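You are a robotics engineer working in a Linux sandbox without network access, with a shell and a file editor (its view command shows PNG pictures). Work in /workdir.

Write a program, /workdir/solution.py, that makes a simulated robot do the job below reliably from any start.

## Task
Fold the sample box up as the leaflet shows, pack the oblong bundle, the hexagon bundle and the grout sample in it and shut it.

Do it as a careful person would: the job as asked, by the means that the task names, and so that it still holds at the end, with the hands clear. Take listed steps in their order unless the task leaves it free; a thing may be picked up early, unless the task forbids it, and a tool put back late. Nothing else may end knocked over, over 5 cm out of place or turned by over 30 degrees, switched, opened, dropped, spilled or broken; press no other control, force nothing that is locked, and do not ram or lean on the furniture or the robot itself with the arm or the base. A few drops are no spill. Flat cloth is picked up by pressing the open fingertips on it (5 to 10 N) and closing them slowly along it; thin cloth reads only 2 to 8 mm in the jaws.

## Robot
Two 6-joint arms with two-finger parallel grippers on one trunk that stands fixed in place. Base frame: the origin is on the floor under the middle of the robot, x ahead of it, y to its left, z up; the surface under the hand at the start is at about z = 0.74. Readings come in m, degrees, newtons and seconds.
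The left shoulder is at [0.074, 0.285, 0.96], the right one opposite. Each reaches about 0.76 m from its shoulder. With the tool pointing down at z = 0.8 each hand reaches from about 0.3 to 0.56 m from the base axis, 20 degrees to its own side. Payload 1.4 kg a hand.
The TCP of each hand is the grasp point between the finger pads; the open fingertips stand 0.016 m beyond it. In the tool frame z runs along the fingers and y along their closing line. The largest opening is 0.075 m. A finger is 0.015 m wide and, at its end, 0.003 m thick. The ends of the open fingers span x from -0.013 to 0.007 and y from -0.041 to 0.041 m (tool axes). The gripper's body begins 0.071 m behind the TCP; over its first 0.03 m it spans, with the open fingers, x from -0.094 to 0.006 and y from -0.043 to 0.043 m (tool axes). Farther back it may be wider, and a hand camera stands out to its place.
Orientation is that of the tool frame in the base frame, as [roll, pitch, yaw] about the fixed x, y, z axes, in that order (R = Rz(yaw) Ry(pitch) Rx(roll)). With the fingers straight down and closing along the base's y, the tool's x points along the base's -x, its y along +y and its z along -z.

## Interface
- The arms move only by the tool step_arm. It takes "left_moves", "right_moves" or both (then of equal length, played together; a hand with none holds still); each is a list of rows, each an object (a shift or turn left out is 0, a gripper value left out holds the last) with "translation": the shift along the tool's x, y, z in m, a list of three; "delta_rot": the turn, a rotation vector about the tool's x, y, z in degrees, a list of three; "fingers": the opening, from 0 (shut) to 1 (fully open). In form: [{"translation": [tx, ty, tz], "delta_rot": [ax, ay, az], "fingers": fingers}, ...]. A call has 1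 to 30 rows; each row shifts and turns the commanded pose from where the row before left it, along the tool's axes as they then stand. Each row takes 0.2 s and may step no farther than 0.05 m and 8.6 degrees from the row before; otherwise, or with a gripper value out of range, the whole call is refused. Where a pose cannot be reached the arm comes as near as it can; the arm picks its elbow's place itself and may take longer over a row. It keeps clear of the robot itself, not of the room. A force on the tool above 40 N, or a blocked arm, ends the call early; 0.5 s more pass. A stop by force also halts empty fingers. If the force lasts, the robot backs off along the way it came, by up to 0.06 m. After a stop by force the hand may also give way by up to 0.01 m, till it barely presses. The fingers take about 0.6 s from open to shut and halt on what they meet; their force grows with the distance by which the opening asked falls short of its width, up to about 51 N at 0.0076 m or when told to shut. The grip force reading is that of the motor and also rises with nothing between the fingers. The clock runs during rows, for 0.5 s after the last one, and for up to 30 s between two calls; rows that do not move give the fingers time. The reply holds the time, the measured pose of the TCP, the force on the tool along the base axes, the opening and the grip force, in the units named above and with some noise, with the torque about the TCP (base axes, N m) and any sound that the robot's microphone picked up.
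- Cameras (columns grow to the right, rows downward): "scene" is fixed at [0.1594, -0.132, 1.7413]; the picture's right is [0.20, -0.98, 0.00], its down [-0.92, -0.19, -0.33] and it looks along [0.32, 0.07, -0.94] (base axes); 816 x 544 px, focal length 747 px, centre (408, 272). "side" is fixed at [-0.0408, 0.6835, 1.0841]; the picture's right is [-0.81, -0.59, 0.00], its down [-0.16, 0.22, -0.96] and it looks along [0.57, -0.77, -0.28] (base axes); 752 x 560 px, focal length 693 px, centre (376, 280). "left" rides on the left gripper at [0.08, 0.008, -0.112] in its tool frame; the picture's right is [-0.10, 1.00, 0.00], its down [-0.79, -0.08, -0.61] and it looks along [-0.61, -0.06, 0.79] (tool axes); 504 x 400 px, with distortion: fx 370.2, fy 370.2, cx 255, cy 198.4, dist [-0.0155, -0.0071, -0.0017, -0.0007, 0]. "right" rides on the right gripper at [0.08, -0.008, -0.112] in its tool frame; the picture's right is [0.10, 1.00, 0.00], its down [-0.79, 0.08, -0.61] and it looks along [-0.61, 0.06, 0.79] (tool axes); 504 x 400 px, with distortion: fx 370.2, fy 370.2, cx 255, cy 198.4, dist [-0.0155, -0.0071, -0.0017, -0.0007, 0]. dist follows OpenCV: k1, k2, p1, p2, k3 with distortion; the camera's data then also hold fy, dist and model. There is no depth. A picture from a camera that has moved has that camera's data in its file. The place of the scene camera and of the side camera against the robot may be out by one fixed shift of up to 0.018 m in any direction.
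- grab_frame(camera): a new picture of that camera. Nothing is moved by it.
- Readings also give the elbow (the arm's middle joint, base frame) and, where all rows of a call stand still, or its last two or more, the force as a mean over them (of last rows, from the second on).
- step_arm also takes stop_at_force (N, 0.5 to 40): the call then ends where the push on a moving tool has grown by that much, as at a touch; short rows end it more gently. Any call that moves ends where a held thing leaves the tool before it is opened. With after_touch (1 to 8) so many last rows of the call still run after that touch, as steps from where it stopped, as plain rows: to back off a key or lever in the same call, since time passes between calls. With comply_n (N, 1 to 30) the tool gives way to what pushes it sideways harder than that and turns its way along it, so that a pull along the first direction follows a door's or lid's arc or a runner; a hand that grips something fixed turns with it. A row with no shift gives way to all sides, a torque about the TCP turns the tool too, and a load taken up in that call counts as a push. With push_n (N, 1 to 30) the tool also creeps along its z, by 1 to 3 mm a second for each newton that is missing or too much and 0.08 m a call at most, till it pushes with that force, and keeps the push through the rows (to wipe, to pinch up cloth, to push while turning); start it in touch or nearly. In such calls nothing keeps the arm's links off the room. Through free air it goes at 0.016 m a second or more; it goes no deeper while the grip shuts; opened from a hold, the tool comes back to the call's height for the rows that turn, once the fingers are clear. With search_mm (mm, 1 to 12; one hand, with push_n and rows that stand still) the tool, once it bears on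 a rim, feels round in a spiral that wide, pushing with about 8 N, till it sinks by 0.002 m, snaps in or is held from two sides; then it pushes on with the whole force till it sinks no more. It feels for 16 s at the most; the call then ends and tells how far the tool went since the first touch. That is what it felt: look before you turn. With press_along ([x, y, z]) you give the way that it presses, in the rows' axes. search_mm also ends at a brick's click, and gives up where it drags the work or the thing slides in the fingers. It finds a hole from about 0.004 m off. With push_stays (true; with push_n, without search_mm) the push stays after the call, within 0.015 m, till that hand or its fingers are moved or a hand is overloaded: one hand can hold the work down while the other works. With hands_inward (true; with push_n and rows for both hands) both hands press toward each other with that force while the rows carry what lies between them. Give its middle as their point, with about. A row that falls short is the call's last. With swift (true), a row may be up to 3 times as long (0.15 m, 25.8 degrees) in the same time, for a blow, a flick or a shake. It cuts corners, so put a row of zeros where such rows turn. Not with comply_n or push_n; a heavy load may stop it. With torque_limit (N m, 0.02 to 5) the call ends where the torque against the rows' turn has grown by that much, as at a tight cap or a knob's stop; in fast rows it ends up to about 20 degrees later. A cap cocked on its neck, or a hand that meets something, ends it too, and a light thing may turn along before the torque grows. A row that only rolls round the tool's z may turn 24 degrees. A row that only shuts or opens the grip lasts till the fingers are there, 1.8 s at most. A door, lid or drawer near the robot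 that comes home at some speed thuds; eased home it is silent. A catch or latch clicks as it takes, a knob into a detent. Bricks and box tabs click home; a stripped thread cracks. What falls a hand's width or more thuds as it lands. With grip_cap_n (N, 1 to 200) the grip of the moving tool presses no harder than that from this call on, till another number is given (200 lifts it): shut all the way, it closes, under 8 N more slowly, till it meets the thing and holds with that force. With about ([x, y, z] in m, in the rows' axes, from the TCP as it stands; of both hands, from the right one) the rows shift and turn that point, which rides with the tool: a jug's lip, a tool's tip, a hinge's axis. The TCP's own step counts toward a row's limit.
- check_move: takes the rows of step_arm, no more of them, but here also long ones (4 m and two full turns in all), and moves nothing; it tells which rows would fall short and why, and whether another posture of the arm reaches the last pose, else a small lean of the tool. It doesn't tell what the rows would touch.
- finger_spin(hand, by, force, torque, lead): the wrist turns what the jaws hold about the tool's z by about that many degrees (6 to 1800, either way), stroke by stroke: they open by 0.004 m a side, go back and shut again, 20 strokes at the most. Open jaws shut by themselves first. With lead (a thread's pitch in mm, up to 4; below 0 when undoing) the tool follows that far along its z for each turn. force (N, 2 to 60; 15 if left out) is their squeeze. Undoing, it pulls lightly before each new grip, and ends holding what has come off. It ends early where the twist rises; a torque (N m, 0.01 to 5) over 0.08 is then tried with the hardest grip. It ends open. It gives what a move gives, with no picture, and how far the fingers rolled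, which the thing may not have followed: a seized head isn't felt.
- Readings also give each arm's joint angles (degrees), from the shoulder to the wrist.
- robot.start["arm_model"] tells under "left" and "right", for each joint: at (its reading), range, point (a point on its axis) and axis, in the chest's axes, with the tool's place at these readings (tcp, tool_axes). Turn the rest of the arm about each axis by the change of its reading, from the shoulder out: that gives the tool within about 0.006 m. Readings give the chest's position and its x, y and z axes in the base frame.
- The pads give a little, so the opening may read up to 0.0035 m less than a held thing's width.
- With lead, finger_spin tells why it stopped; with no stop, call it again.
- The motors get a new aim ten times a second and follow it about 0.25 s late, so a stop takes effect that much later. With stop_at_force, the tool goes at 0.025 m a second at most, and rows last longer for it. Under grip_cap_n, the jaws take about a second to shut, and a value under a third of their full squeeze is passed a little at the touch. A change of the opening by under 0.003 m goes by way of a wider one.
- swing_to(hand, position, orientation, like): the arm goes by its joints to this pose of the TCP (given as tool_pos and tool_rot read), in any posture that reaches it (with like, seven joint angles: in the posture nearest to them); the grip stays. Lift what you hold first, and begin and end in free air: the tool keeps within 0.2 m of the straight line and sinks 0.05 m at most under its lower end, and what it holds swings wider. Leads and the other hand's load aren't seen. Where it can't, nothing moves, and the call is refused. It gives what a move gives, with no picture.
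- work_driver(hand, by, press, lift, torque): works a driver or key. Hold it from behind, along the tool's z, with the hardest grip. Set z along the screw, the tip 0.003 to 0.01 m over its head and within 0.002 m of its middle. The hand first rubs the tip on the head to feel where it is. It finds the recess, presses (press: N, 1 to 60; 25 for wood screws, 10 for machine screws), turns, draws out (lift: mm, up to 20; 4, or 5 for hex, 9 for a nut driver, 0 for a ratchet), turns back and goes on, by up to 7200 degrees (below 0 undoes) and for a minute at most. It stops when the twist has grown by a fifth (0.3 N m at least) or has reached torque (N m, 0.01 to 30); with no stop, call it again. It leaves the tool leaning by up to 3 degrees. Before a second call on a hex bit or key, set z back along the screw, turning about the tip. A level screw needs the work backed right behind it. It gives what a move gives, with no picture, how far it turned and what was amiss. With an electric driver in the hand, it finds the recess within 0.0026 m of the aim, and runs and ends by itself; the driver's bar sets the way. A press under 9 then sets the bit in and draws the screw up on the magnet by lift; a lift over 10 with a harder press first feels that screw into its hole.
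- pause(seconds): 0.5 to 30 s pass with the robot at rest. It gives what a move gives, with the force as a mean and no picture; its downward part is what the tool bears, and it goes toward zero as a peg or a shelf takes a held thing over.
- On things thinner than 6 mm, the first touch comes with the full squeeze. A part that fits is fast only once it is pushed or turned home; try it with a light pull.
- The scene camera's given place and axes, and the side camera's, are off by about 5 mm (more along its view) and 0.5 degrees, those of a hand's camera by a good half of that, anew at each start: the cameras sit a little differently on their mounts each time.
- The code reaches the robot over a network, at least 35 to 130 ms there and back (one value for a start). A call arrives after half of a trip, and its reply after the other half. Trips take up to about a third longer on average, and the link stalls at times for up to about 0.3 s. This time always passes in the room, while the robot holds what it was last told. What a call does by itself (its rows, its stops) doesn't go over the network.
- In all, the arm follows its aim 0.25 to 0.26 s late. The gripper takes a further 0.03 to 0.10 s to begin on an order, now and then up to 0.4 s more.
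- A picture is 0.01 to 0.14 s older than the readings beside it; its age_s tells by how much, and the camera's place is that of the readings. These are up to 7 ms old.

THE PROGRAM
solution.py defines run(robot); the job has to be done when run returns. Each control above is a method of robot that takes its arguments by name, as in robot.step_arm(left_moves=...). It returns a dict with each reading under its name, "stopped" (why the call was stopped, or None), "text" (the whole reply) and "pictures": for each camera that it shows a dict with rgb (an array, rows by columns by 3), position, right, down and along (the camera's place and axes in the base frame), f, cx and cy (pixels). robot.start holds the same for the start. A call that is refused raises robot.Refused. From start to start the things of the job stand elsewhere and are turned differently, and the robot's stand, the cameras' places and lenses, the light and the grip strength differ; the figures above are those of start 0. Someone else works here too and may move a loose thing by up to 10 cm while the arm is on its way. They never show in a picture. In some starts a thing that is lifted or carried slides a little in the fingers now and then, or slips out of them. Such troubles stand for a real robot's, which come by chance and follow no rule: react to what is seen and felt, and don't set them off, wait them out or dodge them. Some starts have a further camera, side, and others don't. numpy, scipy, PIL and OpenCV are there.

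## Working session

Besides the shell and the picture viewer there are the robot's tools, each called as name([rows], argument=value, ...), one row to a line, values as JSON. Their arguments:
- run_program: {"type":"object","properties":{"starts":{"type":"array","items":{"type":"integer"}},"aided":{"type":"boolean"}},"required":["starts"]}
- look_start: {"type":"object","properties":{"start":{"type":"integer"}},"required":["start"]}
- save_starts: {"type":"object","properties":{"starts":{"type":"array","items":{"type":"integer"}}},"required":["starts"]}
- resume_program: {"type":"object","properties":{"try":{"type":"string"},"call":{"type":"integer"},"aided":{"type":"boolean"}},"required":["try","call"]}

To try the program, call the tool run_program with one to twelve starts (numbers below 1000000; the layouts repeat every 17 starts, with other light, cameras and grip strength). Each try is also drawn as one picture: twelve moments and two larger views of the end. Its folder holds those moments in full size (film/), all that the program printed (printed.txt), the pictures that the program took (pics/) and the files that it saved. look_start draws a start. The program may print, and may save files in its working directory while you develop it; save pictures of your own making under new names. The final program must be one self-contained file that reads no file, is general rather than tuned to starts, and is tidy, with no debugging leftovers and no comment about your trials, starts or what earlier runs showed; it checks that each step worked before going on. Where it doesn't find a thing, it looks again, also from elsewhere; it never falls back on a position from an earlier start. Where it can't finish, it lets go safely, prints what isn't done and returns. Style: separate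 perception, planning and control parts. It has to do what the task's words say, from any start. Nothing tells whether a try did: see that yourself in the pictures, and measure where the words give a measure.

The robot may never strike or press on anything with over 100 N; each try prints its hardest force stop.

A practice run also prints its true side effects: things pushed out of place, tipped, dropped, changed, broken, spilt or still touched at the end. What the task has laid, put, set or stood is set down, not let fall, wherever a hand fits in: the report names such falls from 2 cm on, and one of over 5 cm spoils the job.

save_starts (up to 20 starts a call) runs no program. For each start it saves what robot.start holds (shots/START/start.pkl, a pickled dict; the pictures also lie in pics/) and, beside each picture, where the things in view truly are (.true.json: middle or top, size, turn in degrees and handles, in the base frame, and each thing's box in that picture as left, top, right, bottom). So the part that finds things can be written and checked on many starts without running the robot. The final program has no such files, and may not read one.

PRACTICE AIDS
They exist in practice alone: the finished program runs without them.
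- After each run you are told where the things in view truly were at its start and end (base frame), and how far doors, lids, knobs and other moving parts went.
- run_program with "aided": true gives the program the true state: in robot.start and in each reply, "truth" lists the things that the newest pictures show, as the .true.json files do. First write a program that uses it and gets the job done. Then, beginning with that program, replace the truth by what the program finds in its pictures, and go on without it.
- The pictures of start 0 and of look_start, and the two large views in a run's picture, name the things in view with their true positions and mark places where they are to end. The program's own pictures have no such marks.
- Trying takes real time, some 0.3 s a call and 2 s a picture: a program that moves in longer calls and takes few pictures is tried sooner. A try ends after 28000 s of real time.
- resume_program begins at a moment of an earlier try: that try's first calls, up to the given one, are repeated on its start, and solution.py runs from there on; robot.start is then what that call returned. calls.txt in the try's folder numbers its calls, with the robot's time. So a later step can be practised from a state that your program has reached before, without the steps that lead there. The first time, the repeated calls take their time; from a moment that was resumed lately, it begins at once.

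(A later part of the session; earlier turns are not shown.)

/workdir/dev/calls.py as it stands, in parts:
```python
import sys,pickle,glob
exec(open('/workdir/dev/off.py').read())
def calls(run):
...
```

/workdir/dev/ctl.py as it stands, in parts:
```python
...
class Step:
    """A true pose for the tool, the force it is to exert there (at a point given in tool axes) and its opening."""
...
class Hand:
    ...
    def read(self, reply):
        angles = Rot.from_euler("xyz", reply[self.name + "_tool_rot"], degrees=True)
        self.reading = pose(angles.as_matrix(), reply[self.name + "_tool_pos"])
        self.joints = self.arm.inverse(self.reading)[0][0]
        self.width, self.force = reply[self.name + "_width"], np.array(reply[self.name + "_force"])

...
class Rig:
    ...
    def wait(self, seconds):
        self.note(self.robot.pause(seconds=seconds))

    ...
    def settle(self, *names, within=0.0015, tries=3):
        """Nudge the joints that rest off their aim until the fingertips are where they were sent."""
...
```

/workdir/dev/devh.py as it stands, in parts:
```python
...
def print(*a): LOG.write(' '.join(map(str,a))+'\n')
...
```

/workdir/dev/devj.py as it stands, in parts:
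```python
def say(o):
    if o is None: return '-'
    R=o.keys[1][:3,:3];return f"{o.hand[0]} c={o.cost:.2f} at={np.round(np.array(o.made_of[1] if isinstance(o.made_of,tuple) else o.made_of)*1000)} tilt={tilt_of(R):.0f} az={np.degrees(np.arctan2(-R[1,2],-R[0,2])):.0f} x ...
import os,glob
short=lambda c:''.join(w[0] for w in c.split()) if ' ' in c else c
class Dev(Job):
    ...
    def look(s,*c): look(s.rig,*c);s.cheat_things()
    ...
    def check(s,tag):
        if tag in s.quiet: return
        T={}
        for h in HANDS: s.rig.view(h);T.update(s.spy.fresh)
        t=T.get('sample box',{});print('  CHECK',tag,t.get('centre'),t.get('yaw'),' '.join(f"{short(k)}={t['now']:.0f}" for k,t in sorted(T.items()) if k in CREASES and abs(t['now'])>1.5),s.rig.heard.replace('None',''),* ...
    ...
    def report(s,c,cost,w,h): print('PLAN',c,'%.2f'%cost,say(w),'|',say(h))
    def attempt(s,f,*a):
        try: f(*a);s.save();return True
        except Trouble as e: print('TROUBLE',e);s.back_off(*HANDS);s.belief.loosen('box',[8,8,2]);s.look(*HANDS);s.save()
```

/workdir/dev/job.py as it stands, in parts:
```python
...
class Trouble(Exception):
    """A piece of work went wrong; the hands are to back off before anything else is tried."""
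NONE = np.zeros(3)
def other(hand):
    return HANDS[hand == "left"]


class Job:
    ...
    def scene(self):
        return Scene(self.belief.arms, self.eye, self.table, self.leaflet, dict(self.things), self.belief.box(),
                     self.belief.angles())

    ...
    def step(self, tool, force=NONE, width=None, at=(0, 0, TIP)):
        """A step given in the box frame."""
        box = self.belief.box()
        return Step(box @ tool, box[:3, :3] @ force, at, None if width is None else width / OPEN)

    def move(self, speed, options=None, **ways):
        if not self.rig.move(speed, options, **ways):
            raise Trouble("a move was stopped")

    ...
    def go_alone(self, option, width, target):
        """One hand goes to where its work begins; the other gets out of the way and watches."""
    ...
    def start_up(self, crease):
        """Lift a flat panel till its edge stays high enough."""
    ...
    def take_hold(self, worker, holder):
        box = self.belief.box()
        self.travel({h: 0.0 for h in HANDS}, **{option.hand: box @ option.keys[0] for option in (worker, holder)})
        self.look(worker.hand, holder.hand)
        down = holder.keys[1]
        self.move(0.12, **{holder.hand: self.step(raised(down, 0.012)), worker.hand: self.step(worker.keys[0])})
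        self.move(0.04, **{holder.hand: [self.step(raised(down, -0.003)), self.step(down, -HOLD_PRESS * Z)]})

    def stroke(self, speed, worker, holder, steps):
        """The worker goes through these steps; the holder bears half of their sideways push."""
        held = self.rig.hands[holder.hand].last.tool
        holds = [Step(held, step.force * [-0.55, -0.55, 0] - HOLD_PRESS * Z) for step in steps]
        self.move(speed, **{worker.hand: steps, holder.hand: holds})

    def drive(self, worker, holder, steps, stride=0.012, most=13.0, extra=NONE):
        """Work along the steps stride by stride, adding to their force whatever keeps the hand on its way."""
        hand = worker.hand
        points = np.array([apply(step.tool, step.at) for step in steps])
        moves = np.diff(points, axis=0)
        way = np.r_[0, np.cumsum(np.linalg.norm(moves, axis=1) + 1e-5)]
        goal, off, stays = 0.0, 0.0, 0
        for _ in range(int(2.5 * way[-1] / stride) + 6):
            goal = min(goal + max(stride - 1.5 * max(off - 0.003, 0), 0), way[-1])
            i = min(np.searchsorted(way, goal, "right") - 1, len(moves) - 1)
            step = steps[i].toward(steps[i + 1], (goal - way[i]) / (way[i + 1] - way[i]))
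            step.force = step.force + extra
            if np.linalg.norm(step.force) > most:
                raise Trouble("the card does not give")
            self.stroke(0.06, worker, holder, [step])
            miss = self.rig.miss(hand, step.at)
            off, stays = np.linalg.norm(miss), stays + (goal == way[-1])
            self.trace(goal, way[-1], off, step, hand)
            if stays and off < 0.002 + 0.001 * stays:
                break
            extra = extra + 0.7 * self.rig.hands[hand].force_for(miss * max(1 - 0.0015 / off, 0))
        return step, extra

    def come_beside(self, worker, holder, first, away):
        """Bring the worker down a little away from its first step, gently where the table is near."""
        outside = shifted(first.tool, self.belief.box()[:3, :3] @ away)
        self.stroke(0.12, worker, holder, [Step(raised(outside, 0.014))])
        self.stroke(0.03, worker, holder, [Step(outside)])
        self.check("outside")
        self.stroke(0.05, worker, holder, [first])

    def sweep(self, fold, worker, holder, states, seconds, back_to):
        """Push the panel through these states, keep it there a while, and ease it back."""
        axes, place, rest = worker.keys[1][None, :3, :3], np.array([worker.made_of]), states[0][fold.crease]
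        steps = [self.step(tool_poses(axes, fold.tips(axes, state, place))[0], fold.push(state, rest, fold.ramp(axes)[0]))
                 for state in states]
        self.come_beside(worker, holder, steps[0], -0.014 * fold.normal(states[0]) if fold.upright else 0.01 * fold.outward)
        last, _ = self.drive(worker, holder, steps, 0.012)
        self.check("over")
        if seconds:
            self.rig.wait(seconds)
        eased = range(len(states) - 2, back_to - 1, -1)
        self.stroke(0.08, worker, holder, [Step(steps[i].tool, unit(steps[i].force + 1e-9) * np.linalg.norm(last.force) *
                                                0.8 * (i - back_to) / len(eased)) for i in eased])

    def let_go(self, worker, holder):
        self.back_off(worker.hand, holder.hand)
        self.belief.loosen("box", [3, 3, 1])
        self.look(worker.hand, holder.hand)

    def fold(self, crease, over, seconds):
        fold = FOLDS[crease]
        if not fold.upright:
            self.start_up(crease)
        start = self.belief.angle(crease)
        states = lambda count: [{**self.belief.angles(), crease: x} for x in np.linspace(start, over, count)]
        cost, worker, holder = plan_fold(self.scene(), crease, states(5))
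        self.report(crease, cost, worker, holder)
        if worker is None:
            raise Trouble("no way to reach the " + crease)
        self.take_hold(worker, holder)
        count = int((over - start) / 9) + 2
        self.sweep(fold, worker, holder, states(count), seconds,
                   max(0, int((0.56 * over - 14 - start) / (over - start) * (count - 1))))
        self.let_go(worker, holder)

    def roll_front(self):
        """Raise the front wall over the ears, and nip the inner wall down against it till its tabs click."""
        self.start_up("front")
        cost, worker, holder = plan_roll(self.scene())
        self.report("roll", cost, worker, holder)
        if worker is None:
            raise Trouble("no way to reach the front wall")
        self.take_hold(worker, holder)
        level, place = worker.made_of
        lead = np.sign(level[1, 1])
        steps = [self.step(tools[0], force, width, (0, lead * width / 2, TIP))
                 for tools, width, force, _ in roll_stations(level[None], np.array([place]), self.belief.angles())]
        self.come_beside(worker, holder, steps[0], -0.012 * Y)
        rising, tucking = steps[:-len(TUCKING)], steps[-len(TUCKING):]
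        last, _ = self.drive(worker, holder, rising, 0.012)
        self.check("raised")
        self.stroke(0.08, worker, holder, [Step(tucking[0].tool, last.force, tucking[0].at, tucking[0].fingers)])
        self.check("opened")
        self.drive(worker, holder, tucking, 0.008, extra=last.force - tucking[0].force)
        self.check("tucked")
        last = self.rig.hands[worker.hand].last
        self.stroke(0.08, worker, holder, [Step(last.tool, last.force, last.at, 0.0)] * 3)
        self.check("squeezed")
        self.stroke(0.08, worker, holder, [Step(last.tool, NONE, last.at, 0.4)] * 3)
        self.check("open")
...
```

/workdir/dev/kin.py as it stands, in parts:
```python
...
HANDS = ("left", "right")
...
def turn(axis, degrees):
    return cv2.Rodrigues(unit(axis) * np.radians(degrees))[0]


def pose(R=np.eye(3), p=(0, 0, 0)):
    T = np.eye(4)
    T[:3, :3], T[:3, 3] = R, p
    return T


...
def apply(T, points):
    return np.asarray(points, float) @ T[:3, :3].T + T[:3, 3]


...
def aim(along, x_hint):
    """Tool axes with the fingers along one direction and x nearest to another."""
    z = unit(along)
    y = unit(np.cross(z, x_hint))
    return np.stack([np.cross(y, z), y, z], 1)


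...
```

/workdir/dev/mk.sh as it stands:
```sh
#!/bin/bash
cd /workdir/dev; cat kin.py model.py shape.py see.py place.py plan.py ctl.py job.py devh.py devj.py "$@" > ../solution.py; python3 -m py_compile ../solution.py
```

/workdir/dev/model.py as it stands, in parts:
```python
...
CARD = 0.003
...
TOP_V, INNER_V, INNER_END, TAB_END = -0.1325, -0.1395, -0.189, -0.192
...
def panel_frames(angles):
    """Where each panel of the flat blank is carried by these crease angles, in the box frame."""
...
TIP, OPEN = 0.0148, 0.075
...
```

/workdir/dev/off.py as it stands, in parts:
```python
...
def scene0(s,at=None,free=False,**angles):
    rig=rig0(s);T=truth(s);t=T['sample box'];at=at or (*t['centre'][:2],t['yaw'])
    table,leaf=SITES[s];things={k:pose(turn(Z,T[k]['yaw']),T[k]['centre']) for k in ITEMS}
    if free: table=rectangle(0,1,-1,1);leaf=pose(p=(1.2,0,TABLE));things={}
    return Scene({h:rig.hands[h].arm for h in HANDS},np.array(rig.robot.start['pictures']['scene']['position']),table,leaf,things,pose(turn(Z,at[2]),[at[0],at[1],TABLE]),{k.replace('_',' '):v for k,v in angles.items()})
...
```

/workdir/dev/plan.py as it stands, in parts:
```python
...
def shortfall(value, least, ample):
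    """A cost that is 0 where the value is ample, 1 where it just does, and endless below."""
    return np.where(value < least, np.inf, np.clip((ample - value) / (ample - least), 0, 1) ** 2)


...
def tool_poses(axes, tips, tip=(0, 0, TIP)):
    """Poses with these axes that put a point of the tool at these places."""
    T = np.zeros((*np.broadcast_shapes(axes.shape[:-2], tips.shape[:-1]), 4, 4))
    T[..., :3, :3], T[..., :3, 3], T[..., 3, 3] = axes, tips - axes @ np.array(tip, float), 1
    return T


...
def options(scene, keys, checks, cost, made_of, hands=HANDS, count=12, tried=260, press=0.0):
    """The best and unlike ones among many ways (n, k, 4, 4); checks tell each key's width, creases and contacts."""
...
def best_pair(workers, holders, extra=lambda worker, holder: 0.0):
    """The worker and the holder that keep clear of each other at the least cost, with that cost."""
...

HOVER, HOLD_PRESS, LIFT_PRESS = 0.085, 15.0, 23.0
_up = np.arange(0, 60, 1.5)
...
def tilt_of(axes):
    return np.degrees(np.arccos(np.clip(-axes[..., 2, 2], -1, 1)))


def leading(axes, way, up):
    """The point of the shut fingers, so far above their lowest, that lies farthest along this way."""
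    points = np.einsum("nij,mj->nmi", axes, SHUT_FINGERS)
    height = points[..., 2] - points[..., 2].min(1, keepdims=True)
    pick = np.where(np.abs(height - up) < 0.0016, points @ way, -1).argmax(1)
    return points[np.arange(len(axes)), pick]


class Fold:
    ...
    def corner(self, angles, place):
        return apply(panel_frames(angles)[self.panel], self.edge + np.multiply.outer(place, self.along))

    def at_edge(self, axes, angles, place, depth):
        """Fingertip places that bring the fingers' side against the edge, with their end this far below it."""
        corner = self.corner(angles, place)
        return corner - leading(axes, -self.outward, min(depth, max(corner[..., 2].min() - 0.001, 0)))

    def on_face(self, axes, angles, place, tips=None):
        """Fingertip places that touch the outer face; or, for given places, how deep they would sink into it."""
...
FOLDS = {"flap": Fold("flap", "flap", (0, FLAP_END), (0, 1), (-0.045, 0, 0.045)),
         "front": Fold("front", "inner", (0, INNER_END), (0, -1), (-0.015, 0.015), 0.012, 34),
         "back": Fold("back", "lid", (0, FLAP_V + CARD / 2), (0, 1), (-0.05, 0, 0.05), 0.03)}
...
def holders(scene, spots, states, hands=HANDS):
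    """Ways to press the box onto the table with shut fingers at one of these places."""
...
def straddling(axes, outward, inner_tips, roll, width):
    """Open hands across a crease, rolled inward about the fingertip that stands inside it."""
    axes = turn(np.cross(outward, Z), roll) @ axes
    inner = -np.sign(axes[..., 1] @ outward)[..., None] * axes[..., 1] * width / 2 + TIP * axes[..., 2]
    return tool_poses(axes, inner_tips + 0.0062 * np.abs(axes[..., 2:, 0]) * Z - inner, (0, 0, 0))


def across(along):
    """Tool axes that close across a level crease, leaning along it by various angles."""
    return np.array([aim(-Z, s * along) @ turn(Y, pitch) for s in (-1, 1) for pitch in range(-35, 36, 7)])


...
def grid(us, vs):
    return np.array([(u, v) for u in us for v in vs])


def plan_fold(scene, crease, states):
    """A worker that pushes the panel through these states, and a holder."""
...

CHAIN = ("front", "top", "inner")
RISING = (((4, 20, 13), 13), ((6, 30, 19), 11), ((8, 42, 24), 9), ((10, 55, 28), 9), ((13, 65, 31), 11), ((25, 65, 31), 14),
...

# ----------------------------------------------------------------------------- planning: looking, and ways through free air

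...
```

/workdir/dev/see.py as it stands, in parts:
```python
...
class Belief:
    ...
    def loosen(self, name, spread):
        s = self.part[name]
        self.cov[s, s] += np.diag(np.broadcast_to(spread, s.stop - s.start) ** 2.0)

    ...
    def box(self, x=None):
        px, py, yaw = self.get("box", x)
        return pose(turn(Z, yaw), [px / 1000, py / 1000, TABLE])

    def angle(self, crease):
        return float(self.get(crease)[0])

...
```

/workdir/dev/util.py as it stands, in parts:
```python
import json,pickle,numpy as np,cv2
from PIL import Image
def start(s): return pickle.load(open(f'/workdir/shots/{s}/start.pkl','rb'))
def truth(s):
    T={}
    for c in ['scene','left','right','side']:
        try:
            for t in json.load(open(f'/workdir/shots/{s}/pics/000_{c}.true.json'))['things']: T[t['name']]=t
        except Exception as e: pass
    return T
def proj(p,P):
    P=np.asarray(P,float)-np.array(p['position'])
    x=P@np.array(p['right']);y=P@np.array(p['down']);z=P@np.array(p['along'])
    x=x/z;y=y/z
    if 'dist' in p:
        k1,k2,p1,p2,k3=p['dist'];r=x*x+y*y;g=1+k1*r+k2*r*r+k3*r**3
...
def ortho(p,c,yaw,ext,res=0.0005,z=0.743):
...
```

```bash
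cd /workdir; for s in 0 17; do grep -v ' LOOK' runs/024_start$s/log.txt | cut -c1-150 | sed -n '/BEFORE ROLL/,$p' | head -48; done; grep -v ' LOOK' runs/024_start17/log.txt | sed '/BEFORE ROLL/,$d' | cut -c1-110 | grep -v CKPT
```

```text
BEFORE ROLL 245 {'near': 86, 'nfe': 81, 'nbe': 81, 'far': 81, 'ffe': 78, 'fbe': 84}
PLAN lift front 0.00 r c=0.96 at=[ -15. -118.    3.] tilt=8 az=-157 x=180 | -
PLAN lift front 0.00 r c=0.94 at=[ -15. -118.    3.] tilt=8 az=-157 x=180 | -
CKPT 271
PLAN roll 0.98 r c=0.43 at=20.0 tilt=31 az=-154 x=172 | l c=0.45 at=[ 0. 40.  3.] tilt=24 az=150 x=-175
   280 12/157 at 29 -179 20 FF [ 0.   3.6 -0.3] miss 3 -5 1 w0 | 1 11 23 86 80 81 76
   282 20/157 at 29 -170 30 FF [ 0.1  5.7 -0.4] miss 2 -10 -1 w0 | 1 16 31 86 80 81 76
   284 21/157 at 29 -171 30 FF [ 0.3  5.1 -0.7] miss 2 -9 -0 w0 | 1 16 31 86 80 81 76
   286 23/157 at 29 -171 31 FF [ 0.4  4.5 -0.8] miss 2 -8 1 w0 | 1 16 30 86 80 81 76
   288 27/157 at 29 -171 33 FF [ 0.4  3.8 -0.8] miss 2 -6 2 w0 | 2 16 30 86 80 81 76
   290 34/157 at 29 -169 37 FF [ 0.3  3.2 -0.6] miss 2 -3 3 w0 | 5 16 30 86 80 81 76
   292 43/157 at 30 -166 43 FF [ 0.3  2.6 -0.3] miss 2 1 2 w0 | 9 16 30 86 80 81 76
   294 55/157 at 30 -160 49 FF [ 0.3  2.  -0.2] miss 3 5 2 w0 | 11 18 34 86 80 81 76
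   296 62/157 at 30 -155 52 FF [ 0.5  2.2 -0.1] miss 2 7 2 w0 | 12 20 36 86 80 81 76
   298 68/157 at 30 -150 53 FF [ 0.8  2.7 -0.2] miss 2 7 3 w0 | 10 22 43 86 80 81 76
   300 73/157 at 31 -140 56 FF [ 0.9  3.2 -0. ] miss 2 3 1 w0 | 12 24 50 86 80 81 76
   302 85/157 at 31 -132 60 FF [ 1.   3.3 -0.2] miss -6 3 -3 w0 | 15 25 53 86 80 81 76
   304 90/157 at 30 -130 61 FF [ 0.6  3.4 -0.4] miss -10 4 -4 w0 | 17 25 54 86 80 81 76
   306 90/157 at 30 -128 61 FF [-0.1  3.7 -0.4] miss -9 2 -4 w0 | 17 25 56 86 80 81 76
   308 90/157 at 30 -127 61 FF [-0.7  3.8 -0.4] miss -9 2 -4 w0 | 17 25 57 86 80 81 76
   310 91/157 at 27 -124 61 FF [-1.4  3.9 -0.4] miss -7 -1 -4 w0 | 17 26 61 86 80 81 76
   312 95/157 at 21 -121 60 FF [-2.   3.6 -0.7] miss -1 -1 -0 w0 | 17 26 67 86 80 81 76
   314 107/157 at 8 -110 59 FF [-2.   3.3 -1.5] miss 12 -1 7 w0 | 13 28 84 86 80 81 76
   316 107/157 at 8 -107 60 FF [-1.   3.3 -1.3] miss 12 -5 5 w0 | 13 28 86 86 80 81 76
   318 107/157 at 8 -105 60 FF [-0.   3.1 -1.4] miss 12 -7 5 w0 | 14 28 87 86 80 81 76
   320 107/157 at 9 -105 61 FF [ 0.9  2.6 -1.4] miss 11 -6 4 w0 | 14 27 87 86 80 81 76
   322 107/157 at 16 -104 64 FF [ 1.7  2.1 -1.5] miss 4 -7 1 w0 | 4 11 46 86 80 81 76
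   324 111/157 at 23 -102 67 FF [ 1.9  1.3 -1.6] miss -3 -6 -0 w0 | 4 11 46 86 80 81 76
   326 117/157 at 23 -101 67 FF [ 1.3  0.4 -1.5] miss -3 -1 2 w0 | 4 11 46 86 80 81 76
   328 128/157 at 19 -95 66 FF [ 0.9 -0.3 -1.6] miss 1 4 6 w0 | 4 11 46 86 80 81 76
   330 135/157 at 19 -89 67 FF [ 0.6 -0.5 -1.1] miss 1 5 5 w0 | 4 11 46 86 80 81 76
   332 141/157 at 19 -83 69 FF [ 0.4 -0.5 -0.7] miss 1 5 4 w0 | 4 11 46 86 80 81 76
   334 149/157 at 19 -75 70 FF [ 0.3 -0.7 -0.5] miss 1 4 3 w0 | 4 11 46 86 80 81 76
   336 157/157 at 18 -69 68 FF [ 0.2 -0.9 -0.6] miss 2 6 4 w0 | 4 11 46 86 80 81 76
   338 157/157 at 18 -65 69 FF [ 0.3 -0.4 -0.3] miss 2 3 3 w0 | 4 11 46 86 80 81 76
   340 157/157 at 18 -65 69 FF [ 0.4 -0.2 -0.1] miss 2 2 3 w0 | 4 11 46 86 80 81 76
  CHECK raised [0.413, -0.003, 0.741] 27.0 far=81 fbe=83 ffe=76 front=4 inner=46 near=86 nbe=80 nfe=80 top=11  l: w=0.1 miss=[ 5.7 -5.3  3.2] Fz=10.9 
  CHECK opened [0.413, -0.003, 0.741] 27.0 far=81 fbe=83 ffe=76 front=4 inner=46 near=86 nbe=80 nfe=80 top=11  l: w=0.1 miss=[ 5.7 -5.3  3.2] Fz=9.8 r
   347 8/76 at 22 -62 67 FF [ 0.4 -0.8 -0.3] miss -2 7 1 w53 | 4 11 46 86 80 81 76
   349 10/76 at 21 -58 67 FF [ 0.4 -0.3 -0.5] miss -1 4 1 w53 | 4 11 46 86 80 81 76
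   351 16/76 at 21 -53 64 FF [ 0.4 -0.4 -0.6] miss -1 5 -0 w48 | 4 11 46 86 80 81 76
   353 21/76 at 20 -49 60 FF [ 0.6 -0.3 -0.8] miss -0 5 0 w48 | 4 11 46 86 80 81 76
   355 27/76 at 19 -46 53 FF [ 0.7 -0.2 -1. ] miss 1 4 2 w48 | 4 11 46 86 80 81 76
   357 32/76 at 21 -45 49 FF [ 0.8  0.1 -0.9] miss -1 2 1 w43 | 4 11 46 86 80 81 76
   359 40/76 at 21 -48 43 FF [ 0.8  0.1 -0.9] miss -1 2 -1 w40 | 4 11 46 86 80 81 76
   361 48/76 at 21 -50 36 FF [ 0.8  0.2 -1. ] miss -1 1 -1 w35 | 4 11 46 86 80 81 76
   363 56/76 at 21 -55 30 FF [ 0.8  0.2 -1.1] miss -1 0 0 w29 | 4 11 46 86 80 81 76
   365 64/76 at 20 -62 25 FF [ 0.8  0.2 -1.1] miss -0 0 1 w21 | 4 11 46 86 80 81 76
BEFORE ROLL 330 {'near': 87, 'nfe': 80, 'nbe': 81, 'far': 75, 'ffe': 80, 'fbe': 86}
PLAN lift front 0.00 r c=1.13 at=[   8. -118.    3.] tilt=21 az=-172 x=179 | -
PLAN lift front 0.00 r c=1.12 at=[   8. -118.    3.] tilt=21 az=-172 x=179 | -
CKPT 359
PLAN roll 1.01 r c=0.39 at=20.0 tilt=31 az=-154 x=172 | l c=0.62 at=[ 0. 60.  3.] tilt=12 az=150 x=-149
   368 12/161 at 29 -185 15 FF [-0.   1.6 -0.1] miss 2 -1 3 w0 | 1 17 6 87 80 75 80
   370 23/161 at 29 -179 26 FF [-0.   3.   0.1] miss 2 -3 1 w0 | 4 22 9 87 80 75 80
   372 33/161 at 29 -172 36 FF [0. 4. 0.] miss 2 -3 0 w0 | 5 28 12 87 80 75 80
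   374 44/161 at 29 -164 44 FF [ 0.2  4.7 -0.3] miss 2 -4 -1 w0 | 6 35 16 87 80 75 80
   376 53/161 at 30 -159 49 FF [ 0.4  4.4 -0.6] miss 2 -2 -0 w0 | 7 38 17 87 80 75 80
   378 65/161 at 31 -146 54 FF [ 0.5  4.3 -0.8] miss 1 -4 -1 w0 | 7 53 18 87 80 75 80
   380 75/161 at 31 -133 57 FF [ 0.6  3.8 -1. ] miss 1 -6 -1 w0 | 8 65 18 87 80 75 80
   382 82/161 at 31 -132 57 FF [ 0.7  3.3 -1.1] miss -2 -2 -1 w0 | 8 66 18 87 80 75 80
   384 94/161 at 30 -127 60 FF [ 0.6  3.1 -1.2] miss -9 1 -3 w0 | 12 69 17 87 80 75 80
   386 97/161 at 27 -125 59 FF [-0.2  3.  -1. ] miss -7 1 -2 w0 | 12 71 17 87 80 75 80
   388 102/161 at 21 -120 58 FF [-0.9  2.9 -1. ] miss -1 1 3 w0 | 11 80 16 87 80 75 80
   390 114/161 at 15 -112 60 FF [-1.1  2.6 -1.4] miss 5 3 6 w0 | 11 90 16 87 80 75 80
   392 118/161 at 11 -93 64 FF [-1.1  2.6 -0.9] miss 9 -13 3 w0 | 0 45 6 87 80 75 80
   394 118/161 at 12 -94 64 FF [-0.7  1.3 -0.5] miss 8 -11 3 w0 | 0 45 6 87 80 75 80
   396 118/161 at 16 -97 67 FF [-0.3  0.2 -0.2] miss 4 -9 1 w0 | 0 45 6 87 80 75 80
   398 120/161 at 16 -101 67 FF [-0.1 -0.7 -0.3] miss 4 -3 1 w0 | 0 45 6 87 80 75 80
   400 129/161 at 18 -99 67 FF [ 0.1 -1.3 -0.8] miss 2 5 3 w0 | 0 45 6 87 80 75 80
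   402 136/161 at 22 -96 69 FF [ 0.2 -1.3 -0.9] miss -2 9 2 w0 | 0 45 6 87 80 75 80
   404 139/161 at 21 -90 70 FF [-0.1 -0.7 -0.7] miss -1 5 2 w0 | 0 45 6 87 80 75 80
   406 148/161 at 17 -82 67 FF [-0.2 -0.9 -0.9] miss 3 6 5 w0 | 0 45 6 87 80 75 80
   408 151/161 at 17 -77 68 FF [-0.1 -0.6 -0.6] miss 3 4 4 w0 | 0 45 6 87 80 75 80
   410 158/161 at 18 -71 67 FF [ 0.  -0.7 -0.6] miss 2 5 5 w0 | 0 45 6 87 80 75 80
   412 161/161 at 18 -66 68 FF [ 0.1 -0.5 -0.3] miss 2 4 4 w0 | 0 45 6 87 80 75 80
   414 161/161 at 18 -64 68 FF [ 0.1 -0.2  0. ] miss 2 2 4 w0 | 0 45 6 87 80 75 80
   416 161/161 at 20 -64 70 FF [ 0.1 -0.2  0.3] miss -0 1 2 w0 | 0 45 6 87 80 75 80
  CHECK raised [0.408, 0.023, 0.741] 22.0 far=75 fbe=86 ffe=80 inner=6 near=87 nbe=80 nfe=80 top=45  l: w=0.0 miss=[ 5.  -4.5  2.4] Fz=11.3 r: w=0.1 m
  CHECK opened [0.408, 0.023, 0.741] 22.0 far=75 fbe=86 ffe=80 inner=6 near=87 nbe=80 nfe=80 top=45  l: w=0.0 miss=[ 4.9 -4.5  2.4] Fz=10.5 r: w=58.4 
   423 8/76 at 22 -59 67 FF [ 0.1 -0.8  0.2] miss -2 4 1 w53 | 0 45 6 87 80 75 80
   425 14/76 at 20 -54 63 FF [ 0.1 -0.9  0. ] miss -0 4 3 w48 | 0 45 6 87 80 75 80
   427 19/76 at 21 -51 61 FF [ 0.  -0.9  0.1] miss -1 5 1 w48 | 0 45 6 87 80 75 80
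   429 24/76 at 20 -48 56 FF [-0.  -0.9  0.1] miss -0 5 2 w48 | 0 45 6 87 80 75 80
   431 28/76 at 20 -44 53 FF [ 0.1 -0.5  0. ] miss -0 2 2 w44 | 0 45 6 87 80 75 80
   433 36/76 at 22 -46 47 FF [ 0.1 -0.5  0.1] miss -2 2 -1 w44 | 0 45 6 87 80 75 80
   435 44/76 at 22 -48 41 FF [-0.  -0.4  0.1] miss -2 1 -2 w38 | 0 45 6 87 80 75 80
   437 52/76 at 21 -53 34 FF [-0.  -0.3 -0.1] miss -1 2 -1 w33 | 0 45 6 87 80 75 80
   439 60/76 at 20 -58 27 FF [ 0.  -0.2 -0.3] miss -0 0 1 w26 | 0 45 6 87 80 75 80
   441 68/76 at 20 -66 25 FF [ 0.  -0.2 -0.3] miss -0 1 -0 w17 | 0 45 6 87 80 75 80
   443 76/76 at 20 -75 24 FF [ 0.  -0.2 -0.3] miss -0 2 1 w10 | 0 45 6 87 80 75 80
   445 76/76 at 20 -75 24 FF [ 0.  -0.2 -0.3] miss -0 2 1 w10 | 0 45 6 87 80 75 80
  CHECK tucked [0.408, 0.023, 0.741] 22.0 far=75 fbe=86 ffe=80 inner=6 near=87 nbe=80 nfe=80 top=45  l: w=0.0 miss=[ 5.5 -4.2  2.6] Fz=12.3 r: w=10.5 
  CHECK squeezed [0.408, 0.023, 0.741] 22.0 far=75 fbe=86 ffe=80 inner=6 near=87 nbe=80 nfe=80 top=45  l: w=0.0 miss=[ 5.5 -4.2  2.6] Fz=12.2 r: w=0.0
  CHECK open [0.408, 0.023, 0.741] 22.0 far=75 fbe=86 ffe=80 inner=6 near=87 nbe=80 nfe=80 top=45  l: w=0.0 miss=[ 5.6 -4.1  2.6] Fz=12.3 r: w=29.9 mi
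CKPT 457
PLAN lift near 0.00 l c=0.00 at=[-72.  55.   3.] tilt=3 az=-180 x=90 | -
PLAN lift near 0.00 l c=0.00 at=[-72.  55.   3.] tilt=3 az=-180 x=90 | -
PLAN lift near 0.00 l c=0.00 at=[-72.  55.   3.] tilt=3 az=-180 x=90 | -
PLAN near 0.63 r c=0.23 at=0.0 tilt=16 az=-158 x=92 | l c=0.07 at=[25. 60.  3.] tilt=12 az=30 x=149
TROUBLE the card does not give
PLAN near 0.67 r c=0.36 at=55.0 tilt=24 az=-135 x=-64 | l c=0.28 at=[25. 60.  3.] tilt=24 az=60 x=124
  CHECK over [0.445, 0.006, 0.741] 29.0 near=144 nbe=-22 nfe=-22  l: w=0.0 miss=[ 1.8 -1.3  4.4] Fz=11.4 r: w=
PLAN lift far 0.00 l c=1.02 at=[72. 55.  3.] tilt=8 az=67 x=90 | -
PLAN lift far 0.00 l c=1.15 at=[72. 55.  3.] tilt=8 az=67 x=90 | -
PLAN far 0.92 l c=0.84 at=55.0 tilt=32 az=68 x=174 | r c=0.04 at=[-25.  30.   3.] tilt=0 az=-180 x=120
  CHECK over [0.44, 0.004, 0.741] 30.0 far=138 fbe=-6 ffe=-6 near=86 nbe=-11 nfe=-11  l: w=0.0 miss=[-4.1 -1.3
PLAN near front ear 2.43 r c=1.90 at=-108.0 tilt=24 az=180 x=90 | l c=0.07 at=[50. 20.  3.] tilt=12 az=90 x=12
  CHECK over [0.44, 0.004, 0.741] 30.0 far=82 near=89 nbe=-11 nfe=142  l: w=0.0 miss=[ 2.7 -2.2  4. ] Fz=10.3 
PLAN far front ear 5.39 r c=4.43 at=122.0 tilt=32 az=180 x=90 | l c=0.07 at=[ 50. 100.   3.] tilt=12 az=90 x=1
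TROUBLE the card does not give
PLAN far front ear 4.22 r c=3.32 at=122.0 tilt=16 az=180 x=90 | l c=0.07 at=[ 50. 100.   3.] tilt=12 az=150 x=
  CHECK over [0.41, 0.018, 0.741] 22.0 far=75 ffe=140 nbe=-10 nfe=80  l: w=0.0 miss=[ 3.3 -3.8  1.7] Fz=11.4 r
PLAN near back ear 4.22 l c=3.01 at=-122.0 tilt=8 az=180 x=68 | r c=0.22 at=[   0. -100.    3.] tilt=12 az=-15
  CHECK over [0.411, 0.018, 0.741] 22.0 far=75 ffe=80 near=92 nbe=138 nfe=80  l: w=0.0 miss=[-0.5 -3.2 -2.1] F
PLAN far back ear 3.16 l c=2.54 at=108.0 tilt=24 az=45 x=175 | r c=0.25 at=[-50.  20.   3.] tilt=12 az=180 x=1
  CHECK over [0.411, 0.018, 0.741] 22.0 far=91 fbe=143 ffe=80 near=87 nbe=81 nfe=80  l: w=0.0 miss=[-0.2  1.4 
PLAN far back ear 2.14 l c=1.61 at=108.0 tilt=24 az=112 x=-158 | r c=0.07 at=[-50. -55.   3.] tilt=12 az=150 x
  CHECK over [0.411, 0.018, 0.741] 22.0 far=76 fbe=146 ffe=80 near=87 nbe=81 nfe=80  l: w=0.0 miss=[-3.4  1.1 
```

```bash
cd /workdir; python3 - <<'E'
s=open('dev/plan.py').read()
s=s.replace('''        return corner - leading(axes, -self.outward, min(depth, max(corner[..., 2].min() - 0.001, 0)))''',
'''        return corner - (1 - self.along) * leading(axes, -self.outward, min(depth, max(corner[..., 2].min() - 0.001, 0)))''')
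s=s.replace('(-0.015, 0.015), 0.012, 34)','(-0.015, 0.015), 0.016, 34)')
a=s.index('CHAIN = (');b=s.index("# ----------------------------------------------------------------------------- planning: looking")
s=s[:a]+'''def pinching(axes, frame, spot):
    """Tool poses that hold a panel's spot between the fingertips, with these axes in the flat blank."""
    return frame @ tool_poses(axes, spot + CARD / 2 * Z)


def plan_pinch(scene, crease, states, depth, pitches=range(-36, 37, 9), count=12):
    """Hands that take a standing panel by its free edge and keep hold of it through these states."""
    fold = FOLDS[crease]
    grips = np.array([aim(-fold.outward, s * fold.along) @ turn(Y, pitch) for s in (-1, 1) for pitch in pitches])
    axes, place = np.repeat(grips, len(fold.places), 0), np.tile(fold.places, len(grips))
    spots = fold.edge - depth * fold.outward + np.outer(place, fold.along)
    frames = [panel_frames({**scene.angles, **state})[fold.panel] for state in states]
    keys = np.stack([pinching(axes, frames[0], spots + (depth + 0.025) * fold.outward)] +
                    [pinching(axes, frame, spots) for frame in frames], 1)
    checks = [(JAWS, states[0], ()), (JAWS, states[0], fold.family)] + [(CARD, state, fold.family) for state in states[1:]]
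    return options(scene, keys, checks, (axes[:, :, 2] @ fold.along) ** 2, list(zip(axes, spots)), count=count)


CHAIN = ("front", "top", "inner")
PRESSING = ((50, 38, 38), (60, 42, 42), (67, 46, 46))
TUCKING = (((67, 46, 46), 22, 0.022), ((69, 51, 51), 22, 0.01), ((79, 50, 50), 22, 0.003), ((88, 50, 50), 21, 0),
           ((89, 59, 59), 16, 0), ((90, 68, 68), 10, 0), ((90, 77, 77), 4, 0), ((90, 85, 85), 0, 0), ((90, 90, 90), 0, 0))


def roll_stations(level, place, start):
    """Stations (poses, opening, force, creases): the leading fingertip presses the curled inner wall over the ears
    and down, while the other finger brings the front wall upright."""
    fold, stations = FOLDS["front"], []
    first, leaning = [start[name] for name in CHAIN], turn(X, TUCKING[0][1]) @ level
    for angles in (first, *(angles for angles in PRESSING if sum(angles) > sum(first) + 6)):
        state = {**start, **dict(zip(CHAIN, angles))}
        force = fold.normal(state) * np.clip((sum(angles) - sum(first)) / 16, 0, 3.5)
        stations.append((tool_poses(leaning, fold.on_face(leaning, state, place)), 0.0, force, state))
    for (angles, lean, slack), reach in zip(TUCKING, np.linspace(0.034, 0.031, len(TUCKING))):
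        state = {**start, **dict(zip(CHAIN, angles))}
        frames, closing = panel_frames(state), turn(X, lean) @ Y
        tips = apply(frames["inner"], [0, INNER_V - reach, 0] + np.outer(place, X))
        from_knee, normal = tips[0] - apply(frames["front"], [0, TOP_V, 0]), frames["front"][:3, 2]
        width = max(from_knee @ closing, from_knee @ normal / (closing @ normal)) + slack
        stations.append((straddling(level, fold.outward, tips, -lean, width), width, np.array([0, 1.2, -4.0]), state))
    return stations


def plan_roll(scene):
    """A worker that rolls the front wall, and a holder."""
    fold = FOLDS["front"]
    level, places = across(fold.along), (-0.015, 0, 0.015)
    level, place = np.repeat(level, len(places), 0), np.tile(places, len(level))
    stations = roll_stations(level, place, scene.angles)
    stations = [stations[i] for i in (0, 0, -9, -6, -4, -1)]
    keys = np.stack([tools for tools, *_ in stations], 1)
    keys[:, :2, :3, 3] -= 0.012 * fold.normal(scene.angles)
    keys[:, 0, 2, 3] += 0.04
    checks = [(0, None, ())] + [(width, state, fold.family) for _, width, _, state in stations[1:]]
    workers = options(scene, keys, checks, (tilt_of(level) / 45) ** 2, list(zip(level, place)))
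    spots = grid((-0.04, -0.02, 0, 0.02, 0.04), (0.02, 0.045, 0.07))
    held = holders(scene, spots, [stations[1][3], stations[3][3]], {HANDS[worker.hand == "left"] for worker in workers})
    return best_pair(workers, held, lambda worker, holder: float(shortfall(-abs(holder.made_of[0] - worker.made_of[1]), -0.08, -0.02)))


'''+s[b:]
s=s.replace("HOVER, HOLD_PRESS, LIFT_PRESS = 0.085, 15.0, 23.0","HOVER, JAWS, HOLD_PRESS, LIFT_PRESS = 0.085, 0.03, 15.0, 23.0")
open('dev/plan.py','w').write(s)

s=open('dev/job.py').read()
s=s.replace('''        held = self.rig.hands[holder.hand].last.tool
        holds = [Step(held, step.force * [-0.55, -0.55, 0] - HOLD_PRESS * Z) for step in steps]
        self.move(speed, **{worker.hand: steps, holder.hand: holds})''','''        ways = {worker.hand: steps}
        if holder:
            held = self.rig.hands[holder.hand].last.tool
            ways[holder.hand] = [Step(held, step.force * [-0.55, -0.55, 0] - HOLD_PRESS * Z) for step in steps]
        self.move(speed, **ways)''')
s=s.replace("def drive(self, worker, holder, steps, stride=0.012, most=13.0, extra=NONE):","def drive(self, worker, holder, steps, along, stride=0.012, most=13.0, extra=NONE):")
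s=s.replace('''        hand = worker.hand
        points = np''','''        hand, along = worker.hand, self.belief.box()[:3, :3] @ along
        points = np''')
s=s.replace('''            off, stays =''','''            miss -= along * np.clip(miss @ along, -0.01, 0.01)
            off, stays =''')
s=s.replace("last, _ = self.drive(worker, holder, steps, 0.012)","last, _ = self.drive(worker, holder, steps, fold.along * (not fold.upright), most=6 if fold.upright else 12)")
a=s.index("    def fold(self, crease")
s=s[:a]+'''    def fold(self, crease, over, seconds):
        fold = FOLDS[crease]
        if not fold.upright:
            self.start_up(crease)
        now = self.belief.angles()
        start, give = now[crease], {name: 11 for name in CHAIN[1:] if crease == "front"}
        states = lambda count: [{**now, crease: x, **{name: now[name] + by * min((x - start) / 15, 1) for name, by in give.items()}}
                                for x in np.linspace(start, over, count)]
        cost, worker, holder = plan_fold(self.scene(), crease, states(5))
        self.report(crease, cost, worker, holder)
        if worker is None:
            raise Trouble("no way to reach the " + crease)
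        self.take_hold(worker, holder)
        count = int((over - start) / 9) + 2
        self.sweep(fold, worker, holder, states(count), seconds,
                   max(0, int((0.56 * over - 14 - start) / (over - start) * (count - 1))))
        self.let_go(worker, holder)

    def pinch(self, option, crease):
        """Come down over a standing panel with the jaws ajar and shut them on it."""
        fold, hand, (axes, spot) = FOLDS[crease], option.hand, option.made_of
        self.go_alone(option, JAWS, fold.corner(self.belief.angles(), 0.0))
        held = pinching(axes, panel_frames(self.belief.angles())[fold.panel], spot)
        self.move(0.08, **{hand: [self.step(held @ pose(p=-0.04 * Z)), self.step(held)]})
        self.rig.settle(hand, within=0.002)
        self.move(0.08, {"grip_cap_n": 40}, **{hand: [self.step(held, width=0.0)] * 6})
        self.check("pinched")

    def unpinch(self, hand):
        last = self.rig.hands[hand].last
        opened = Step(last.tool, fingers=JAWS / OPEN)
        self.move(0.1, {"grip_cap_n": 200}, **{hand: [Step(last.tool), opened, opened, Step(last.tool @ pose(p=-0.05 * Z))]})
        self.belief.loosen("box", [5, 5, 2])
        self.look(hand, other(hand))

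    def curl(self):
        """Break the two creases at the top of the front wall, by bending the inner wall over in the jaws."""
        first = np.array([self.belief.angle(name) for name in CHAIN])
        first[0] += max(62 - first.sum(), 0)
        for last in ((18, 57, 57), (14, 55, 55), (10, 53, 53)):
            states = [dict(zip(CHAIN, first + (last - first) * share)) for share in np.linspace(0, 1, 7)]
            found = plan_pinch(self.scene(), "front", states[::3], 0.022, count=1)
            if found:
                break
        else:
            raise Trouble("no way to curl the front wall")
        worker, (axes, spot) = found[0], found[0].made_of
        self.report("curl", 0, worker, None)
        self.pinch(worker, "front")
        steps = [self.step(pinching(axes, panel_frames(state)["inner"], spot), -Z * min(2 * i, 5)) for i, state in enumerate(states)]
        self.drive(worker, None, steps, X, 0.008)
        self.check("curled")
        self.rig.wait(8)
        self.move(0.08, **{worker.hand: self.step(pinching(axes, panel_frames(dict(zip(CHAIN, (36, 31, 31))))["inner"], spot))})
        self.check("eased")
        self.unpinch(worker.hand)

    def roll_front(self):
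        """Press the inner wall over the ears, and nip it down against the front wall till its tabs click."""
        cost, worker, holder = plan_roll(self.scene())
        self.report("roll", cost, worker, holder)
        if worker is None:
            raise Trouble("no way to reach the front wall")
        self.take_hold(worker, holder)
        level, place = worker.made_of
        lead = np.sign(level[1, 1])
        steps = [self.step(tools[0], force, width, (0, lead * width / 2, TIP))
                 for tools, width, force, _ in roll_stations(level[None], np.array([place]), self.belief.angles())]
        self.come_beside(worker, holder, steps[0], -0.012 * FOLDS["front"].normal(self.belief.angles()))
        pressing, tucking = steps[:-len(TUCKING)], steps[-len(TUCKING):]
        last, _ = self.drive(worker, holder, pressing, X)
        self.stroke(0.08, worker, holder, [Step(tucking[0].tool, last.force, tucking[0].at, tucking[0].fingers)])
        self.check("opened")
        self.drive(worker, holder, tucking, X, 0.008, 16, last.force - tucking[0].force)
        self.check("tucked")
        last = self.rig.hands[worker.hand].last
        self.stroke(0.08, worker, holder, [Step(last.tool, last.force, last.at, 0.0)] * 3)
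        self.check("squeezed")
        self.stroke(0.08, worker, holder, [Step(last.tool, NONE, last.at, 0.4)] * 3)
        self.check("open")
        self.let_go(worker, holder)
'''
open('dev/job.py','w').write(s)
for f in('dev/devj.py','dev/off.py'):
    s=open(f).read()
    s=s.replace("np.round(np.array(o.made_of[1] if isinstance(o.made_of,tuple) else o.made_of)*1000)","np.round(np.array(o.made_of[1] if isinstance(o.made_of,tuple) else o.made_of)*1000)")
    open(f,'w').write(s)
E
cat > dev/e13.py <<'E'
def run(robot):
    j=Dev(robot)
    for c in ('near','far'):
        j.attempt(j.fold,c,147,9) or j.attempt(j.fold,c,147,9)
    for c in ('near front ear','far front ear','near back ear','far back ear'):
        for k in range(2):
            if j.belief.angle(c.split()[0])>60 and j.belief.angle(c)<70: j.attempt(j.fold,c,146,2)
    print('BEFORE ROLL',j.spy.n,{short(k):round(v) for k,v in j.belief.angles().items() if abs(v)>2})
    if min(j.belief.angle(c) for c in('near front ear','far front ear'))>70:
        j.attempt(j.fold,'front',84,3)
        j.watch=CHAIN
        j.attempt(j.curl)
        j.watch=CHAIN+('near','near front ear','far','far front ear')
        j.attempt(j.roll_front)
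E
dev/mk.sh e13.py; cat > dev/t3.py <<'E'
exec(open('/workdir/dev/off.py').read())
E4=dict(near=83,far=83,near_front_ear=85,far_front_ear=85,near_back_ear=85,far_back_ear=85)
for s in (0,6,8,9,11,13):
    sc=scene0(s,front=0,top=12,inner=4,**E4)
    cost,w,h=plan_fold(sc,'front',[dict(front=x,top=12+11*(x>0),inner=4+11*(x>0)) for x in np.linspace(0,84,5)]);print(s,cost,say(w),say(h))
    sc=scene0(s,front=44,top=12,inner=6,**E4);first=np.array([44,12,6])
    for last in ((18, 57, 57), (14, 55, 55), (10, 53, 53)):
        f=plan_pinch(sc,'front',[dict(zip(CHAIN,first+(last-first)*k)) for k in(0,.5,1)],.022,count=1);print('  ',[say(o) for o in f])
    sc=scene0(s,front=36,top=31,inner=31,**E4)
    cost,w,h=plan_roll(sc);print('  ',cost,say(w),say(h))
E
python3 dev/t3.py
```

```text
0 0.5114663424325087 r c=0.34 at=-15.0 tilt=24 az=-135 x=154 l c=0.13 at=[-50.  30.   3.] tilt=12 az=150 x=-179
   ['r c=0.09 at=[ -15. -167.    0.] tilt=29 az=-109 x=176']
   ['r c=0.04 at=[ -15. -167.    0.] tilt=29 az=-109 x=176']
   ['r c=0.02 at=[ -15. -167.    0.] tilt=29 az=-109 x=176']
   0.4208430171512679 r c=0.06 at=-15.0 tilt=23 az=-108 x=177 l c=0.18 at=[ 0. 70.  3.] tilt=12 az=30 x=30
6 0.419013576032677 r c=0.23 at=-15.0 tilt=16 az=-90 x=137 l c=0.13 at=[-50.  30.   3.] tilt=12 az=150 x=-179
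   ['r c=1.45 at=[  15. -167.    0.] tilt=44 az=-147 x=161']
   ['r c=0.33 at=[  15. -167.    0.] tilt=38 az=-137 x=167']
   ['r c=0.11 at=[  15. -167.    0.] tilt=33 az=-125 x=171']
   0.33387410633655423 r c=0.04 at=-15.0 tilt=22 az=-90 x=180 l c=0.30 at=[ 0. 70.  3.] tilt=24 az=90 x=-125
8 0.8594420913129616 r c=0.51 at=-15.0 tilt=16 az=-158 x=112 l c=0.12 at=[25. 30.  3.] tilt=0 az=-180 x=180
   ['r c=0.21 at=[  15. -167.    0.] tilt=38 az=-137 x=167']
   ['r c=0.21 at=[  15. -167.    0.] tilt=38 az=-137 x=167']
   ['r c=0.21 at=[  15. -167.    0.] tilt=38 az=-137 x=167']
   1.2057733938557893 r c=0.80 at=15.0 tilt=30 az=-136 x=172 l c=0.18 at=[ 0. 70.  3.] tilt=12 az=30 x=30
9 0.3466205090957211 r c=0.15 at=15.0 tilt=16 az=-90 x=114 l c=0.12 at=[50. 30.  3.] tilt=12 az=180 x=180
   ['r c=0.42 at=[ -15. -167.    0.] tilt=33 az=-125 x=171']
   ['r c=0.04 at=[ -15. -167.    0.] tilt=29 az=-109 x=176']
   ['r c=0.02 at=[ -15. -167.    0.] tilt=29 az=-109 x=176']
   0.5333745146634841 r c=0.04 at=-15.0 tilt=22 az=-90 x=180 l c=0.32 at=[ 0. 70.  3.] tilt=12 az=150 x=-120
11 0.40885767062755535 r c=0.20 at=-15.0 tilt=16 az=-90 x=114 l c=0.12 at=[25. 30.  3.] tilt=0 az=-180 x=180
   ['r c=0.29 at=[  15. -167.    0.] tilt=38 az=-137 x=167']
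   ['r c=0.28 at=[ -15. -167.    0.] tilt=33 az=-125 x=171']
   ['r c=0.10 at=[ -15. -167.    0.] tilt=33 az=-125 x=171']
   0.6040212020581764 r c=0.09 at=-15.0 tilt=23 az=-108 x=177 l c=0.50 at=[ 0. 70.  3.] tilt=12 az=-150 x=-150
13 0.3744378394953122 r c=0.15 at=-15.0 tilt=16 az=-112 x=115 l c=0.19 at=[-25.  60.   3.] tilt=0 az=-180 x=150
   ['r c=0.09 at=[ -15. -167.    0.] tilt=29 az=-109 x=176']
   ['r c=0.04 at=[ -15. -167.    0.] tilt=29 az=-109 x=176']
   ['r c=0.02 at=[ -15. -167.    0.] tilt=29 az=-109 x=176']
   0.5768685719357804 r c=0.06 at=-15.0 tilt=23 az=-108 x=177 l c=0.50 at=[ 0. 70.  3.] tilt=12 az=-150 x=-150
```

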